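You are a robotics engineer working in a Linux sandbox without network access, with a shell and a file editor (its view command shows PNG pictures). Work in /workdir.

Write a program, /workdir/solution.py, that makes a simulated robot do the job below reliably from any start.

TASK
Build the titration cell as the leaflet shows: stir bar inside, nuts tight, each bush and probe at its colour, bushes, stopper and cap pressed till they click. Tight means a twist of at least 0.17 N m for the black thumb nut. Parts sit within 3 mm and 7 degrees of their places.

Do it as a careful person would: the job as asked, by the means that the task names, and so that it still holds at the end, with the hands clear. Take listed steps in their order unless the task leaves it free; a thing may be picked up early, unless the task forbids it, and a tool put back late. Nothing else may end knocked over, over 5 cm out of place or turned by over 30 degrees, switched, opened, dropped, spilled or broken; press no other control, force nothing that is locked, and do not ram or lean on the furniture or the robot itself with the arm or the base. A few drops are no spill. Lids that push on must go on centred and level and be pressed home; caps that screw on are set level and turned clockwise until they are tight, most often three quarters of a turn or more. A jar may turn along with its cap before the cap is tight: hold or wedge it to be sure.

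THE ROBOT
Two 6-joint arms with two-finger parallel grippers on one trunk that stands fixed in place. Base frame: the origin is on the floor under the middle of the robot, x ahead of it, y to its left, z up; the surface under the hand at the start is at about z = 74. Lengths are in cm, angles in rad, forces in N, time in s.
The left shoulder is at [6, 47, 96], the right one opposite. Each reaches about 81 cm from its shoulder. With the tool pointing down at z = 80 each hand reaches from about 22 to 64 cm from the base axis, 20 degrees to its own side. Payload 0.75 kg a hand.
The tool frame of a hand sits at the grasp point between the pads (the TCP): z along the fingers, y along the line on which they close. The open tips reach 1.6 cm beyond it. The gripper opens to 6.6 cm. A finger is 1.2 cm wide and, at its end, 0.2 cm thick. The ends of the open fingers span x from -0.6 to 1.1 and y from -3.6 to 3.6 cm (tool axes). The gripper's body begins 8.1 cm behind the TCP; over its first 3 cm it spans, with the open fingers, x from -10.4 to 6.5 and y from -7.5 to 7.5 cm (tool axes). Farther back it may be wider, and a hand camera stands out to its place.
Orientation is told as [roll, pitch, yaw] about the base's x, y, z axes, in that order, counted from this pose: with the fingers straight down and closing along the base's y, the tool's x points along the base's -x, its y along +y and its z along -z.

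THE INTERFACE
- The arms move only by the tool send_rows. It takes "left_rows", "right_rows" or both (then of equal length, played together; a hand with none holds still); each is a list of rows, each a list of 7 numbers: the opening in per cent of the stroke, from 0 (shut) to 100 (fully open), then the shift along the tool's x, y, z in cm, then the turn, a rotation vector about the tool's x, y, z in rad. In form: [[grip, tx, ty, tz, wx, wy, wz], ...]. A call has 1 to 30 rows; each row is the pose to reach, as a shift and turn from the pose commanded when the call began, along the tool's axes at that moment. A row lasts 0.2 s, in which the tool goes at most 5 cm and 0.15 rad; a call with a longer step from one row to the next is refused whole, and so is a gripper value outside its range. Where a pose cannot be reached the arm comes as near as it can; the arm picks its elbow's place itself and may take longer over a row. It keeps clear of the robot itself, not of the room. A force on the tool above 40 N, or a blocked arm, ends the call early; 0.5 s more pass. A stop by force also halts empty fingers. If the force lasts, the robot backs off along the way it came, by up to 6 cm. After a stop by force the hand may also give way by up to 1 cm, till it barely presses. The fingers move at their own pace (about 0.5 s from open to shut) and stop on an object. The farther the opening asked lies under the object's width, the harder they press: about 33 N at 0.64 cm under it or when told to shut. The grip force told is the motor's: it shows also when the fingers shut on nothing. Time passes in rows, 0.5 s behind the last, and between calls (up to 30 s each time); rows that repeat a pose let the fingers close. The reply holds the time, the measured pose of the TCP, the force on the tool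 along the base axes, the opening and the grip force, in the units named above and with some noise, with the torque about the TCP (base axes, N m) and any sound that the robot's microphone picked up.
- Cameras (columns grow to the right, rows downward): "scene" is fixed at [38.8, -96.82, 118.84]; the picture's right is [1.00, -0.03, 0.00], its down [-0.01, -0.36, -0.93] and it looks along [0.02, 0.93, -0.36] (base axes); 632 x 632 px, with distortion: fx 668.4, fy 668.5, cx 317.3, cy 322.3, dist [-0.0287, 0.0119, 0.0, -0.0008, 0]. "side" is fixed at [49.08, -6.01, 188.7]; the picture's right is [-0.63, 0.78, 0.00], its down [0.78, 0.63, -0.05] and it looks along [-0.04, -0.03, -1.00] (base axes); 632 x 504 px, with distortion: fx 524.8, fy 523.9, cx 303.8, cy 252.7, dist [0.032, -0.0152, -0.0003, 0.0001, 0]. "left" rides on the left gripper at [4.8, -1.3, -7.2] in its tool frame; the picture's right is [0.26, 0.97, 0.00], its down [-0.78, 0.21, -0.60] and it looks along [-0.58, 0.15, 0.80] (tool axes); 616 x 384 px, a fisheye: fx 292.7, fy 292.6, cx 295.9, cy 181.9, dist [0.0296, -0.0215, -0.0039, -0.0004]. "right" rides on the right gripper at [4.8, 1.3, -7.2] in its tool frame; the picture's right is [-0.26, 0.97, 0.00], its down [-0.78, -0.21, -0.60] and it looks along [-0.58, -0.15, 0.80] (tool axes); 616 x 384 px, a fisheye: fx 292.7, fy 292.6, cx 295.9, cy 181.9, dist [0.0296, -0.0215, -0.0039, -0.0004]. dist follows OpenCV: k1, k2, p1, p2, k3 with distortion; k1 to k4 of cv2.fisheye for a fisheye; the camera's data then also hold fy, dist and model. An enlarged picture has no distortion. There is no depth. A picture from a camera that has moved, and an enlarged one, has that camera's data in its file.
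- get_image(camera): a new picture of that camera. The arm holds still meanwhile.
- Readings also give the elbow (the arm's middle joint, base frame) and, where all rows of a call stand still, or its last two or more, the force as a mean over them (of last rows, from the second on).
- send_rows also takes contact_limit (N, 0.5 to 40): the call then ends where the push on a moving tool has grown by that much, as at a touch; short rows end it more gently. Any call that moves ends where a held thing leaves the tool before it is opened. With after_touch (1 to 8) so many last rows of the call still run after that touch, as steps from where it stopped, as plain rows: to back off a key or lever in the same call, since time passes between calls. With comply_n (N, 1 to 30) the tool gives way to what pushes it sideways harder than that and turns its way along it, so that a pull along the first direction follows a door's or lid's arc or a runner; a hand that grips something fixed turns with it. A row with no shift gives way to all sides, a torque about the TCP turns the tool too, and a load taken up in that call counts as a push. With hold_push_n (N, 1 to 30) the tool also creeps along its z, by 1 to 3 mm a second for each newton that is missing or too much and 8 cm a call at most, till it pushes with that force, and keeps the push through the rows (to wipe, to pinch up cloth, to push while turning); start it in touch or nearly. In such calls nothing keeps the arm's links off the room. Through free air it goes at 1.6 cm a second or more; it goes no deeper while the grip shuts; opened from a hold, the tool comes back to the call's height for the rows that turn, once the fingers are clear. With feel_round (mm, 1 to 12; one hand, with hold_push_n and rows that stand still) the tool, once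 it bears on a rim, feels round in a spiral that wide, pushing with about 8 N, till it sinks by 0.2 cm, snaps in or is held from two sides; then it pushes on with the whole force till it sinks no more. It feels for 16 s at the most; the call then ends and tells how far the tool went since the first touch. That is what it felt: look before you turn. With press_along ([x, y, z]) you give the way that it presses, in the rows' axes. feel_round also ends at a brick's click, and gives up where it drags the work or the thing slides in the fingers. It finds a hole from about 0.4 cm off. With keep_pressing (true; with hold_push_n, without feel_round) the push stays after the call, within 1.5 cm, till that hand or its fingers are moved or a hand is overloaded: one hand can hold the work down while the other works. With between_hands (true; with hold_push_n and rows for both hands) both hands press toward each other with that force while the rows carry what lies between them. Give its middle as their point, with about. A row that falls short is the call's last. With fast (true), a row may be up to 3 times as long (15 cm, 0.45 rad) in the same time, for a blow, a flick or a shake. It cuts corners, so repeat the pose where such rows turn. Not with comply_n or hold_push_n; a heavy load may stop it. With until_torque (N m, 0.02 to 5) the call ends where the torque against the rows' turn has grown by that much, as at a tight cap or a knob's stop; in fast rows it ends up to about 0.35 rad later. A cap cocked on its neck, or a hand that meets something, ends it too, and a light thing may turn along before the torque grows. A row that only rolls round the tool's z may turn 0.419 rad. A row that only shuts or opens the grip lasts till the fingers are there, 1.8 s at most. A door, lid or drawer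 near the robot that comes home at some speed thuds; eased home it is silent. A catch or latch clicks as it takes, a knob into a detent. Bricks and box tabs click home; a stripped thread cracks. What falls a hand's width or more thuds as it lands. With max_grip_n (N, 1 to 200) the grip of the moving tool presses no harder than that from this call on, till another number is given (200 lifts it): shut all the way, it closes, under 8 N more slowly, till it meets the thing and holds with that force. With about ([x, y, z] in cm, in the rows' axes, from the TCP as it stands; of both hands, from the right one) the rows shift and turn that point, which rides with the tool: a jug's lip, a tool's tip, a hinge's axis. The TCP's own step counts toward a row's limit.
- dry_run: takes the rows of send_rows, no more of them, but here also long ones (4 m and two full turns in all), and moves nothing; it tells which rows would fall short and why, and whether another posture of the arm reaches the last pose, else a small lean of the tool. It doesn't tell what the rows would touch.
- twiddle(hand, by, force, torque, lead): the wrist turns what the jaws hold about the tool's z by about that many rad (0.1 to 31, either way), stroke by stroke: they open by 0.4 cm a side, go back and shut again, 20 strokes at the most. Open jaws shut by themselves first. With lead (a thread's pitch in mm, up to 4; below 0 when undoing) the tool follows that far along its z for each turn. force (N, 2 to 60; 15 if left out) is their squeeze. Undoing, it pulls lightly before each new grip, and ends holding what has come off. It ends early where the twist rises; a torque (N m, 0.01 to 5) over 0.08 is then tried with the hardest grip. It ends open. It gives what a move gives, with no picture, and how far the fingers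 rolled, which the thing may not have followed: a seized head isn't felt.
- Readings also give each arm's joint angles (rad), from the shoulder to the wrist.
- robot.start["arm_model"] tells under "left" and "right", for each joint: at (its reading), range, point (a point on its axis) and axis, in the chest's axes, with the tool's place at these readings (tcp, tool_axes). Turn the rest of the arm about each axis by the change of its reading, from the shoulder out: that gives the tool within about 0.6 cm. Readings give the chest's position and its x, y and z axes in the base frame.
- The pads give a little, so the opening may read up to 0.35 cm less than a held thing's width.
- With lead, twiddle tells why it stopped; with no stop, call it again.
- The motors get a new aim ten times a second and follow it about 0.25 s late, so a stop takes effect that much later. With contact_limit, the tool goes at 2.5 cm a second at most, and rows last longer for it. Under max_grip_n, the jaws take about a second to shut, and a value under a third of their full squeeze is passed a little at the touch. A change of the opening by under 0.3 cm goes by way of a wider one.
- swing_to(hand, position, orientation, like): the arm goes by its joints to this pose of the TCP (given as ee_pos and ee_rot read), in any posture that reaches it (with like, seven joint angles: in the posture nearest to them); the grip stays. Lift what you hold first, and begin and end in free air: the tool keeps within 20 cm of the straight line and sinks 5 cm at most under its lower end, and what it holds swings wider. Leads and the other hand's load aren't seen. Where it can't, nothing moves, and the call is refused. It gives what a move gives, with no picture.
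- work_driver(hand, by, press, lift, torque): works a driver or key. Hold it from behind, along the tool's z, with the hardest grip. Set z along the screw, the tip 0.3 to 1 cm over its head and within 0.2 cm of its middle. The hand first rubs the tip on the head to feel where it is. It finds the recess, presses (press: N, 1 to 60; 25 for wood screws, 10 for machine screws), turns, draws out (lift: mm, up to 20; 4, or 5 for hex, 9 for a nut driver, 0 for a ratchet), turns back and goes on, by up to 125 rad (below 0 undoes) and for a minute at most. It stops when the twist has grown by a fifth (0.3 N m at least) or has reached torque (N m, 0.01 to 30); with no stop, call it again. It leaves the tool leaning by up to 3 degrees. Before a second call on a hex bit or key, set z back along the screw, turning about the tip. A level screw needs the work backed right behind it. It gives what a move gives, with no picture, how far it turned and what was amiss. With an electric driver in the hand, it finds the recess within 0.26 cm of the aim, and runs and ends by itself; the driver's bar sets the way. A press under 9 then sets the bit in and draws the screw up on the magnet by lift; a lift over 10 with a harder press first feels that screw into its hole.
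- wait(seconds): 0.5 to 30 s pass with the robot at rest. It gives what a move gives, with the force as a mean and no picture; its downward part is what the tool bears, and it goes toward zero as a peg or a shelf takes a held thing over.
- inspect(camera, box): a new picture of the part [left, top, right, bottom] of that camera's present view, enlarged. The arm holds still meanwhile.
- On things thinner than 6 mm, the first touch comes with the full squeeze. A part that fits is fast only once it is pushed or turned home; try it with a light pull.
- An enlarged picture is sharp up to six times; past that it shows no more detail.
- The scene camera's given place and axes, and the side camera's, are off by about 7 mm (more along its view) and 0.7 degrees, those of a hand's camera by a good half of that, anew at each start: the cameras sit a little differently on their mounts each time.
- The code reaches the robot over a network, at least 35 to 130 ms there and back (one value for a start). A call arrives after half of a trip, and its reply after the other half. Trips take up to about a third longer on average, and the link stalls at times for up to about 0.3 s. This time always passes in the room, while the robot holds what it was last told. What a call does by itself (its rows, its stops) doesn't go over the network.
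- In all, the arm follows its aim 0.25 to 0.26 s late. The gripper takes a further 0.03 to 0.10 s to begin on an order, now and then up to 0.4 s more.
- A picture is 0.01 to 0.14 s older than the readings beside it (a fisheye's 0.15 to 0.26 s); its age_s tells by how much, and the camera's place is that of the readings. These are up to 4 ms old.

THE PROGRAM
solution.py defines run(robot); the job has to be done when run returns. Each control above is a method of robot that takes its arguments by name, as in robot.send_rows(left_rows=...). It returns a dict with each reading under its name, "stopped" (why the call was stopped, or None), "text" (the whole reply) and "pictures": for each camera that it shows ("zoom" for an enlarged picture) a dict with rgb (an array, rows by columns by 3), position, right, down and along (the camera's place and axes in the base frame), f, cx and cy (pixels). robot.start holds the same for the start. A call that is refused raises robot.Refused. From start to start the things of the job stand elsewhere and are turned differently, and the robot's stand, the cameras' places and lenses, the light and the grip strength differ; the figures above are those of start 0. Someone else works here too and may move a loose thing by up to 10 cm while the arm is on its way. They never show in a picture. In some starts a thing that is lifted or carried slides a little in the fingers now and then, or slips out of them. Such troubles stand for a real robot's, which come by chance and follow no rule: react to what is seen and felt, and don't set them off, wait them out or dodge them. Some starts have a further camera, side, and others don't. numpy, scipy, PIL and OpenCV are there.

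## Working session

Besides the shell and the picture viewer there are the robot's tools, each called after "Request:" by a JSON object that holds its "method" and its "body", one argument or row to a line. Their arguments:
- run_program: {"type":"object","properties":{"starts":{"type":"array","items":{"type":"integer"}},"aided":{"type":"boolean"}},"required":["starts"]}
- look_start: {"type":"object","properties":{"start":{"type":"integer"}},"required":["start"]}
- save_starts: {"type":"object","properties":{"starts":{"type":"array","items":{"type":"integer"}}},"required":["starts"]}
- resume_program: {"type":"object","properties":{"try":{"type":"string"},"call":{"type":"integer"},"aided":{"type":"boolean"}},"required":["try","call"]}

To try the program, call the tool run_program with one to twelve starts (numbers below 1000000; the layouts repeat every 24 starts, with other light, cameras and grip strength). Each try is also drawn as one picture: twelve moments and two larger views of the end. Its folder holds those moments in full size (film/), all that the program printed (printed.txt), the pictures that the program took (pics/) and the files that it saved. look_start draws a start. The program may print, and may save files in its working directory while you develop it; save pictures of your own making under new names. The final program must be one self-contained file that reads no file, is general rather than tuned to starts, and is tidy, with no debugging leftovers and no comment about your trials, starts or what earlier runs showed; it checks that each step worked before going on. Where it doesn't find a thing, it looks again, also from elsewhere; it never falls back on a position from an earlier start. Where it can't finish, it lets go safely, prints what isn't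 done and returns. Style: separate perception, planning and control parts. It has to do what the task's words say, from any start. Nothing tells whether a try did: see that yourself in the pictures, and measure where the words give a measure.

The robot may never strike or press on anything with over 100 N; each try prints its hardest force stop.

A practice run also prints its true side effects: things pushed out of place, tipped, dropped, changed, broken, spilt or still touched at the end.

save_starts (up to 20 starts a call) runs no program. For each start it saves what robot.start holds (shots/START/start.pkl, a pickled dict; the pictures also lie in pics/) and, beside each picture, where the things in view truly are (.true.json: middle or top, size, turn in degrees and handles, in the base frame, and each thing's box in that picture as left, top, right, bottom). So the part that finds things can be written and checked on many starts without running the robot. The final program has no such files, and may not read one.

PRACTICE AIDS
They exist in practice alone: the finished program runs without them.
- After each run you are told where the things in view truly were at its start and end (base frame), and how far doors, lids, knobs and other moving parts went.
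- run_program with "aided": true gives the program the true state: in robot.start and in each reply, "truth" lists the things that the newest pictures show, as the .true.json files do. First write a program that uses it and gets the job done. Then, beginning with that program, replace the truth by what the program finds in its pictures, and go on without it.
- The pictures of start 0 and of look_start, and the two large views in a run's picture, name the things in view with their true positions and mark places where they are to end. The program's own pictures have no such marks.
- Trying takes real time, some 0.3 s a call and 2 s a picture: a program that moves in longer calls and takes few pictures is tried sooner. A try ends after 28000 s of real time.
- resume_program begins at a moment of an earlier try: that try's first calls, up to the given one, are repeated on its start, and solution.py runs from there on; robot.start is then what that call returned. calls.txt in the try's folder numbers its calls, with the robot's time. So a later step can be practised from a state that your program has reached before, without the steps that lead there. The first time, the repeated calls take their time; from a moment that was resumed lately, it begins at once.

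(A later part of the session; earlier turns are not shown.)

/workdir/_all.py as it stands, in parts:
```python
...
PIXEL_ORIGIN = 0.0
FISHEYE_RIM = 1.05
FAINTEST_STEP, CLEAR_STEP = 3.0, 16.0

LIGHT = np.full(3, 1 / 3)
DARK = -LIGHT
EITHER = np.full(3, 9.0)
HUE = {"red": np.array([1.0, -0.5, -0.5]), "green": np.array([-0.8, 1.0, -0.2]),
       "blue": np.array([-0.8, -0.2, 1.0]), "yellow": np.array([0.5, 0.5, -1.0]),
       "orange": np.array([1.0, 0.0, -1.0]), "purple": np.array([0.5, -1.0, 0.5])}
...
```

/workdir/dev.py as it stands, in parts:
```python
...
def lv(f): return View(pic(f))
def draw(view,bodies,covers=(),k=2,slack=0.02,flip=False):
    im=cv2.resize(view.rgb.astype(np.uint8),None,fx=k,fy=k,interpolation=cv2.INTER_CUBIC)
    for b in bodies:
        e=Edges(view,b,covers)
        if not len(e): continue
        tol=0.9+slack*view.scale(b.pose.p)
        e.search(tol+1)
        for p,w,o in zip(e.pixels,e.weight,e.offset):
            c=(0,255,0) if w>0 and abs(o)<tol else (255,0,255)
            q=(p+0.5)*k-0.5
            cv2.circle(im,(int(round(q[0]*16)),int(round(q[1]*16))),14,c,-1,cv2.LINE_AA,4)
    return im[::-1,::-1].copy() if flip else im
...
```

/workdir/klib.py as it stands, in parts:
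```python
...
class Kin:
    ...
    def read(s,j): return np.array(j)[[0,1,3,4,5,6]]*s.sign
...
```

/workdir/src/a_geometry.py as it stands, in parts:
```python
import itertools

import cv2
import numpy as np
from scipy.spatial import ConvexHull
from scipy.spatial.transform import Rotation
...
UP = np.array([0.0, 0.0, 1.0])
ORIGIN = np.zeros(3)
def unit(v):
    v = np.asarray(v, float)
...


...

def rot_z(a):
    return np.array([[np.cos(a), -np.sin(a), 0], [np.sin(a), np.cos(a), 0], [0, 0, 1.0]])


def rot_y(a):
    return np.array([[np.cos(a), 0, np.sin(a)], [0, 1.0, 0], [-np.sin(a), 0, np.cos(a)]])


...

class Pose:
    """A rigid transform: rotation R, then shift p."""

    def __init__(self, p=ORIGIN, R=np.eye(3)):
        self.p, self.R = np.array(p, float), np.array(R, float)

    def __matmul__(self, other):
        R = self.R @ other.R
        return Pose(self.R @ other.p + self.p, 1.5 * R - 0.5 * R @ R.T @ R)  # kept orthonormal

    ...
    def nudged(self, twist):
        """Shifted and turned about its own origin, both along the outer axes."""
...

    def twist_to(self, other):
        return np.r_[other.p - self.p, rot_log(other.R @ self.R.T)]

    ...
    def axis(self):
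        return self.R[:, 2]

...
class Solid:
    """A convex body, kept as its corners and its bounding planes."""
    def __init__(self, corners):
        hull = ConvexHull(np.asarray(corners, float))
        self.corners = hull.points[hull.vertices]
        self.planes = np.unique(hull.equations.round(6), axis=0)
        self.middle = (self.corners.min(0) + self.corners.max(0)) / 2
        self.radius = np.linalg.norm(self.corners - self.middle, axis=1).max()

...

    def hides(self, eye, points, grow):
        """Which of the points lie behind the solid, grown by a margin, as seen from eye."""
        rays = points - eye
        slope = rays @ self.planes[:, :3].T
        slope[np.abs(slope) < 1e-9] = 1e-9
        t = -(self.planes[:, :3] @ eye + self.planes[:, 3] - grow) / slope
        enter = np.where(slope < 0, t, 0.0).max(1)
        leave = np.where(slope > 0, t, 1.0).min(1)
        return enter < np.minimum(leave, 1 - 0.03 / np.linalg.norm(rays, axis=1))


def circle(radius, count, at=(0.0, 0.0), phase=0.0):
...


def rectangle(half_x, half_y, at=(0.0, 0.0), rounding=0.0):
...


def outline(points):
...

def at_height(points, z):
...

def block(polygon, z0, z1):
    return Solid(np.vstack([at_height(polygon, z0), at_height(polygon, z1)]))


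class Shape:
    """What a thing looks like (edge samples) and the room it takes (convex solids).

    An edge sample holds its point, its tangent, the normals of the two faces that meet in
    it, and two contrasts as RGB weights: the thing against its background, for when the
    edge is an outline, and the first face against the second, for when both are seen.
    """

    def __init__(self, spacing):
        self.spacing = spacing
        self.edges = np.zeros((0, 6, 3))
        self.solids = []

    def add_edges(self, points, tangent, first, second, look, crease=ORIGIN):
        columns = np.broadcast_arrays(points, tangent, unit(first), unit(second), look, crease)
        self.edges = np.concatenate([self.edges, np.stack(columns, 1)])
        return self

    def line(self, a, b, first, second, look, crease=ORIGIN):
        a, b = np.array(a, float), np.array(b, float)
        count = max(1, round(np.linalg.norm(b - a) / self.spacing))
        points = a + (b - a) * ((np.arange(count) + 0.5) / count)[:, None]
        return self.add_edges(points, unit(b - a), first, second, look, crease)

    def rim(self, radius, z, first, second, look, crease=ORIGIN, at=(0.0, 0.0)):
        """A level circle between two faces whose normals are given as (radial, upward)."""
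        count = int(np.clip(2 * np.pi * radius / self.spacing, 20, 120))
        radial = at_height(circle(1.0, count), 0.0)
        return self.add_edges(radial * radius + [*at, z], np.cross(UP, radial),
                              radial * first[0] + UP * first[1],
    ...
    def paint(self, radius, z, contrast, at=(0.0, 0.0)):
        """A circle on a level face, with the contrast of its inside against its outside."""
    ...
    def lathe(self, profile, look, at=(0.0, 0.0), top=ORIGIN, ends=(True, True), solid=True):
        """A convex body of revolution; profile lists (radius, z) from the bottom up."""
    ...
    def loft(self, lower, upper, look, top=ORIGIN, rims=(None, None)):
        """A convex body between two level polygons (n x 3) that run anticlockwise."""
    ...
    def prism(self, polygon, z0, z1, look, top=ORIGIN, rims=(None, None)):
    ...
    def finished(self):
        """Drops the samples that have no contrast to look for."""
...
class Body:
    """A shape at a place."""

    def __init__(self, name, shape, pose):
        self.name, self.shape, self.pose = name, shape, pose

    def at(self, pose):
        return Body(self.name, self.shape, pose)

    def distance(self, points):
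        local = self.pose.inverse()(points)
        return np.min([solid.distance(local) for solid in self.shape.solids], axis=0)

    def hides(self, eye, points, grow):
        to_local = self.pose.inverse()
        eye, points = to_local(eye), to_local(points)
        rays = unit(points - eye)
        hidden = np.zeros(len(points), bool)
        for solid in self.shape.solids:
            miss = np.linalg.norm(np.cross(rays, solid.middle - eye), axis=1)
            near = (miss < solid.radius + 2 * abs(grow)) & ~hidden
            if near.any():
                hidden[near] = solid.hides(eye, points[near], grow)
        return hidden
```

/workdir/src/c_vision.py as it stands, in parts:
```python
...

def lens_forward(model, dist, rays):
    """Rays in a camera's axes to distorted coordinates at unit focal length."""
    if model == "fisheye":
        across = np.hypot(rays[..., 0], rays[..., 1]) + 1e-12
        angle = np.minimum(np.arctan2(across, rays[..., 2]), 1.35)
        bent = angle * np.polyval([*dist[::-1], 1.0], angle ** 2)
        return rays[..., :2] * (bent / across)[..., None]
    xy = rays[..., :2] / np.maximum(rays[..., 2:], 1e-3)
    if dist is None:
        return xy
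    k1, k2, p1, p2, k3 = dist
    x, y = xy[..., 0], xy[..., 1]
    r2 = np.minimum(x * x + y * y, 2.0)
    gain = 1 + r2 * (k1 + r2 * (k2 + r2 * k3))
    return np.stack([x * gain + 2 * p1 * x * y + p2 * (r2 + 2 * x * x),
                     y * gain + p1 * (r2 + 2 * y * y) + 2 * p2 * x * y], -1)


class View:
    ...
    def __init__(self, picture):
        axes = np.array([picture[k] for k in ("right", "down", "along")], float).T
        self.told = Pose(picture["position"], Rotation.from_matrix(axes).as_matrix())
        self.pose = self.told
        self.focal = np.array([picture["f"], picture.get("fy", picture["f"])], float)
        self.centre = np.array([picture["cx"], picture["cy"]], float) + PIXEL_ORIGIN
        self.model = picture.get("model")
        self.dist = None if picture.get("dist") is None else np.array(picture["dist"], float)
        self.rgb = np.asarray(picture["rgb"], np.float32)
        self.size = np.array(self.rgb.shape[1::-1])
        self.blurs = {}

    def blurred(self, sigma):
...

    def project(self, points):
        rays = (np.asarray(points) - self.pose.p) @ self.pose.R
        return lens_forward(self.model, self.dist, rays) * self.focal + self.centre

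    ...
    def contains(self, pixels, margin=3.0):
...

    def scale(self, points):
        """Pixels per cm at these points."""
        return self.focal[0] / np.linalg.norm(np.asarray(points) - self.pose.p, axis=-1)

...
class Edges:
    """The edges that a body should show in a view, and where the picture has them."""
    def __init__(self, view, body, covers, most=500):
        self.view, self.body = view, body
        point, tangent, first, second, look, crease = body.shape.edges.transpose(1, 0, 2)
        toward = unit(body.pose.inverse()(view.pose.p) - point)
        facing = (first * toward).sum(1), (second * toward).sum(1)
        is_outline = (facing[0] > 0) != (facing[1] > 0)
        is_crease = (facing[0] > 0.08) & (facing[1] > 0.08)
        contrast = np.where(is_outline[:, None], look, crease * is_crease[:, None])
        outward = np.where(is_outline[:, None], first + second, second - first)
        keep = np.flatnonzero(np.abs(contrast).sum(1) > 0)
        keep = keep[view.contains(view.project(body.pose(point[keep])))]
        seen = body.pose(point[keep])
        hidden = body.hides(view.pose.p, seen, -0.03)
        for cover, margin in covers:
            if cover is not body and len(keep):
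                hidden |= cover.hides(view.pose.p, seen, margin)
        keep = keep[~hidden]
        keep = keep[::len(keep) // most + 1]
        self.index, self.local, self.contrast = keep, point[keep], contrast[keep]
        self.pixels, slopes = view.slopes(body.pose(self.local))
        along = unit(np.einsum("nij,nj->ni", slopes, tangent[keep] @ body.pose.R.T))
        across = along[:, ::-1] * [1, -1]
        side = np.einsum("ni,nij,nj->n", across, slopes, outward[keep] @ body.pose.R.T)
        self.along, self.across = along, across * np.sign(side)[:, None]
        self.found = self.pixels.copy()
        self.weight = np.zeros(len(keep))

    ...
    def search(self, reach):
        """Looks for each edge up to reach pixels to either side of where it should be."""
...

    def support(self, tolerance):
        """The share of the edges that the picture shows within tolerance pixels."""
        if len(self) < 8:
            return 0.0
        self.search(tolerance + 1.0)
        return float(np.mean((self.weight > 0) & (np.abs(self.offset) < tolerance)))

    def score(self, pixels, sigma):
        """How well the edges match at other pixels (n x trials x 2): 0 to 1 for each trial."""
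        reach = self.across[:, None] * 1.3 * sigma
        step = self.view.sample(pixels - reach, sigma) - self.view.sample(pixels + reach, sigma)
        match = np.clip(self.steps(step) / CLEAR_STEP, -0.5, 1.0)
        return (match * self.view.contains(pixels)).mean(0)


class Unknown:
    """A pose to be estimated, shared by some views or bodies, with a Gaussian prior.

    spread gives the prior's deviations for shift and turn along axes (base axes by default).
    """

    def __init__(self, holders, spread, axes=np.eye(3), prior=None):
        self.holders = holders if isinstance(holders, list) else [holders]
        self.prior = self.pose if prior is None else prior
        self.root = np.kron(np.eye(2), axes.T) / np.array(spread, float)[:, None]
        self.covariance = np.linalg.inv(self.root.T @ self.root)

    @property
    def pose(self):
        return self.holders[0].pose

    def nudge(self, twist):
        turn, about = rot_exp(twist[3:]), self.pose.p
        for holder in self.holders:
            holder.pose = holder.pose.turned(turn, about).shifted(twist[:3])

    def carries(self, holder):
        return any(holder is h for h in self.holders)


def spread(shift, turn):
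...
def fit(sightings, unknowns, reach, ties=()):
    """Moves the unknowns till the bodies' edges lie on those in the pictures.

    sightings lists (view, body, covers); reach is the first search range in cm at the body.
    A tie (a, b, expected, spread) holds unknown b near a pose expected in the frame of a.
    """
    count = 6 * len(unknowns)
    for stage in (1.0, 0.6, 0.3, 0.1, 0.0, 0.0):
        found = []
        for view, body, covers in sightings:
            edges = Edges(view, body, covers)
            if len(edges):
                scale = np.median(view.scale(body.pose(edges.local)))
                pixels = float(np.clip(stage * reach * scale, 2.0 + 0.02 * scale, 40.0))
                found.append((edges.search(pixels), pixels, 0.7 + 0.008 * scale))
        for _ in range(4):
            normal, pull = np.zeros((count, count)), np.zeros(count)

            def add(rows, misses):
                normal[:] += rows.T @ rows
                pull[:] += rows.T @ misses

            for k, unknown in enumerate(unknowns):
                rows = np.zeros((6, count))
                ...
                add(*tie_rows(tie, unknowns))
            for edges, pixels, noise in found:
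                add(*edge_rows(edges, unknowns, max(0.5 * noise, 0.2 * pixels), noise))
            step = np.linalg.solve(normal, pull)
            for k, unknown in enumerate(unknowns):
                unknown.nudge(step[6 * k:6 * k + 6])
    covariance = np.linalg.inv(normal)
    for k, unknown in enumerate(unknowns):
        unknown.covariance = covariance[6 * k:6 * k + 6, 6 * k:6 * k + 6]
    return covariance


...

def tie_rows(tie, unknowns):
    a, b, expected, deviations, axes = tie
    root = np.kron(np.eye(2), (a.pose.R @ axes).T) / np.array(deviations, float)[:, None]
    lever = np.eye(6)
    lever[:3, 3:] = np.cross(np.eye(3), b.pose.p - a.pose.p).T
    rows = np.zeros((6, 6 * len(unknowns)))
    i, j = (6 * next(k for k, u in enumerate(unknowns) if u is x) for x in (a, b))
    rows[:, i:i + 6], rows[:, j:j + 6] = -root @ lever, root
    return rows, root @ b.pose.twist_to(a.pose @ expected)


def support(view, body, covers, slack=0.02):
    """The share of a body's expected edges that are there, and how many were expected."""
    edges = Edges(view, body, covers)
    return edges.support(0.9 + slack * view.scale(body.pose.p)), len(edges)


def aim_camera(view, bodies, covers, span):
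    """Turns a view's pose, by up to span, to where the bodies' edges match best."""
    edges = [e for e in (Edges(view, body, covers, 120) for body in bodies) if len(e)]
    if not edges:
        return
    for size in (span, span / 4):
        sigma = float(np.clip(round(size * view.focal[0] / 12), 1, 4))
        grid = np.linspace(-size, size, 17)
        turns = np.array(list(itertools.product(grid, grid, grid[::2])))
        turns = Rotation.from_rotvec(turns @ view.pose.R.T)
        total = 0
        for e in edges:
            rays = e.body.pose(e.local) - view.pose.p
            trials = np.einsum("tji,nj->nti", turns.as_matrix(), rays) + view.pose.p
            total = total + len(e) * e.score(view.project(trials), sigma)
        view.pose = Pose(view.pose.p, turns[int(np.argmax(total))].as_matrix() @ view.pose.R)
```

View /workdir/v/a.png

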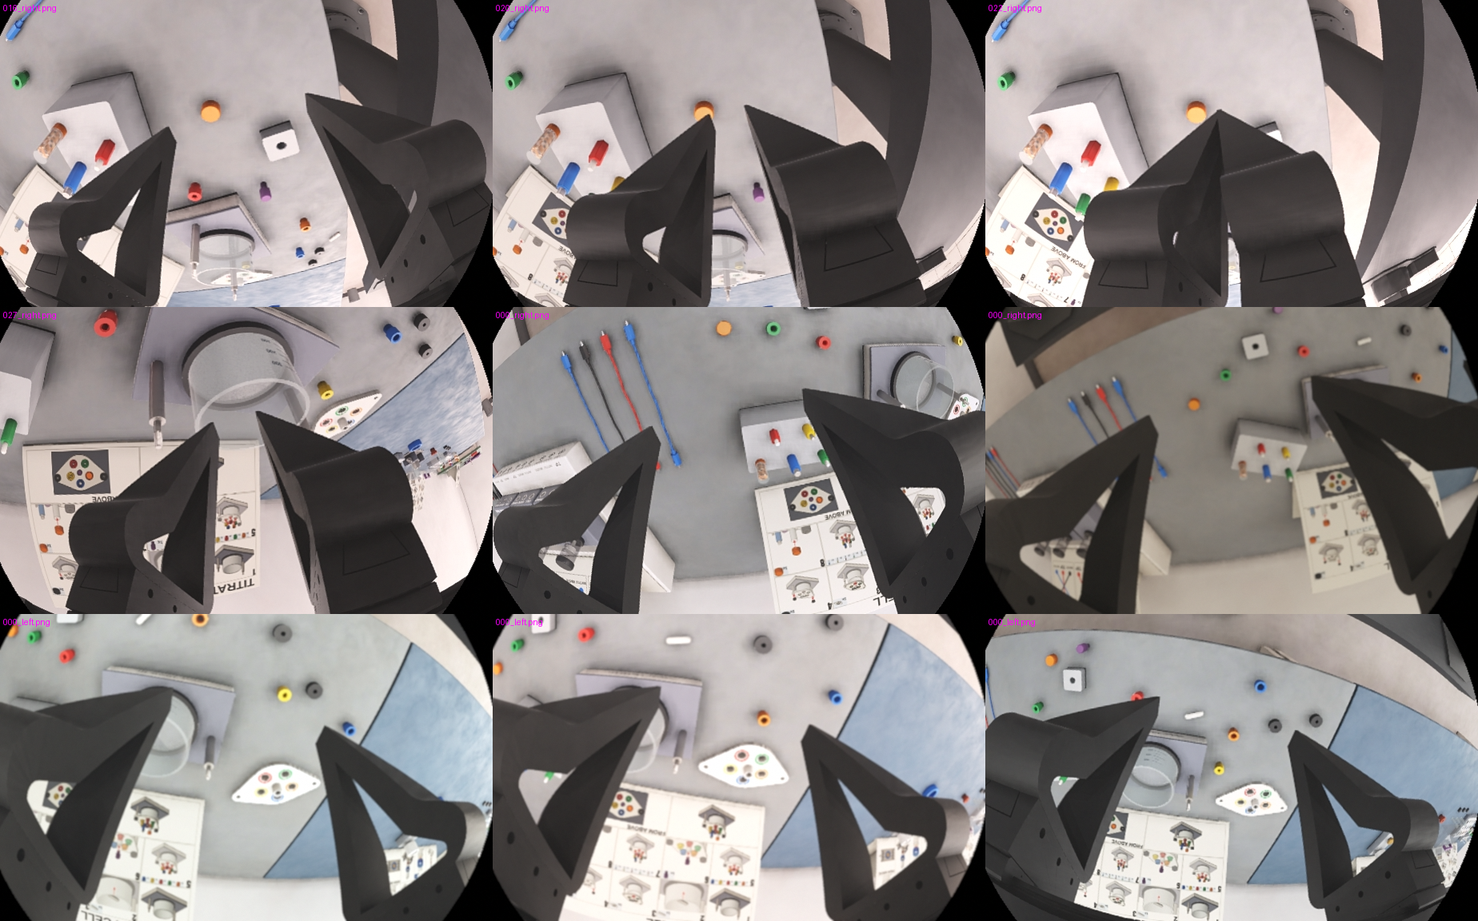

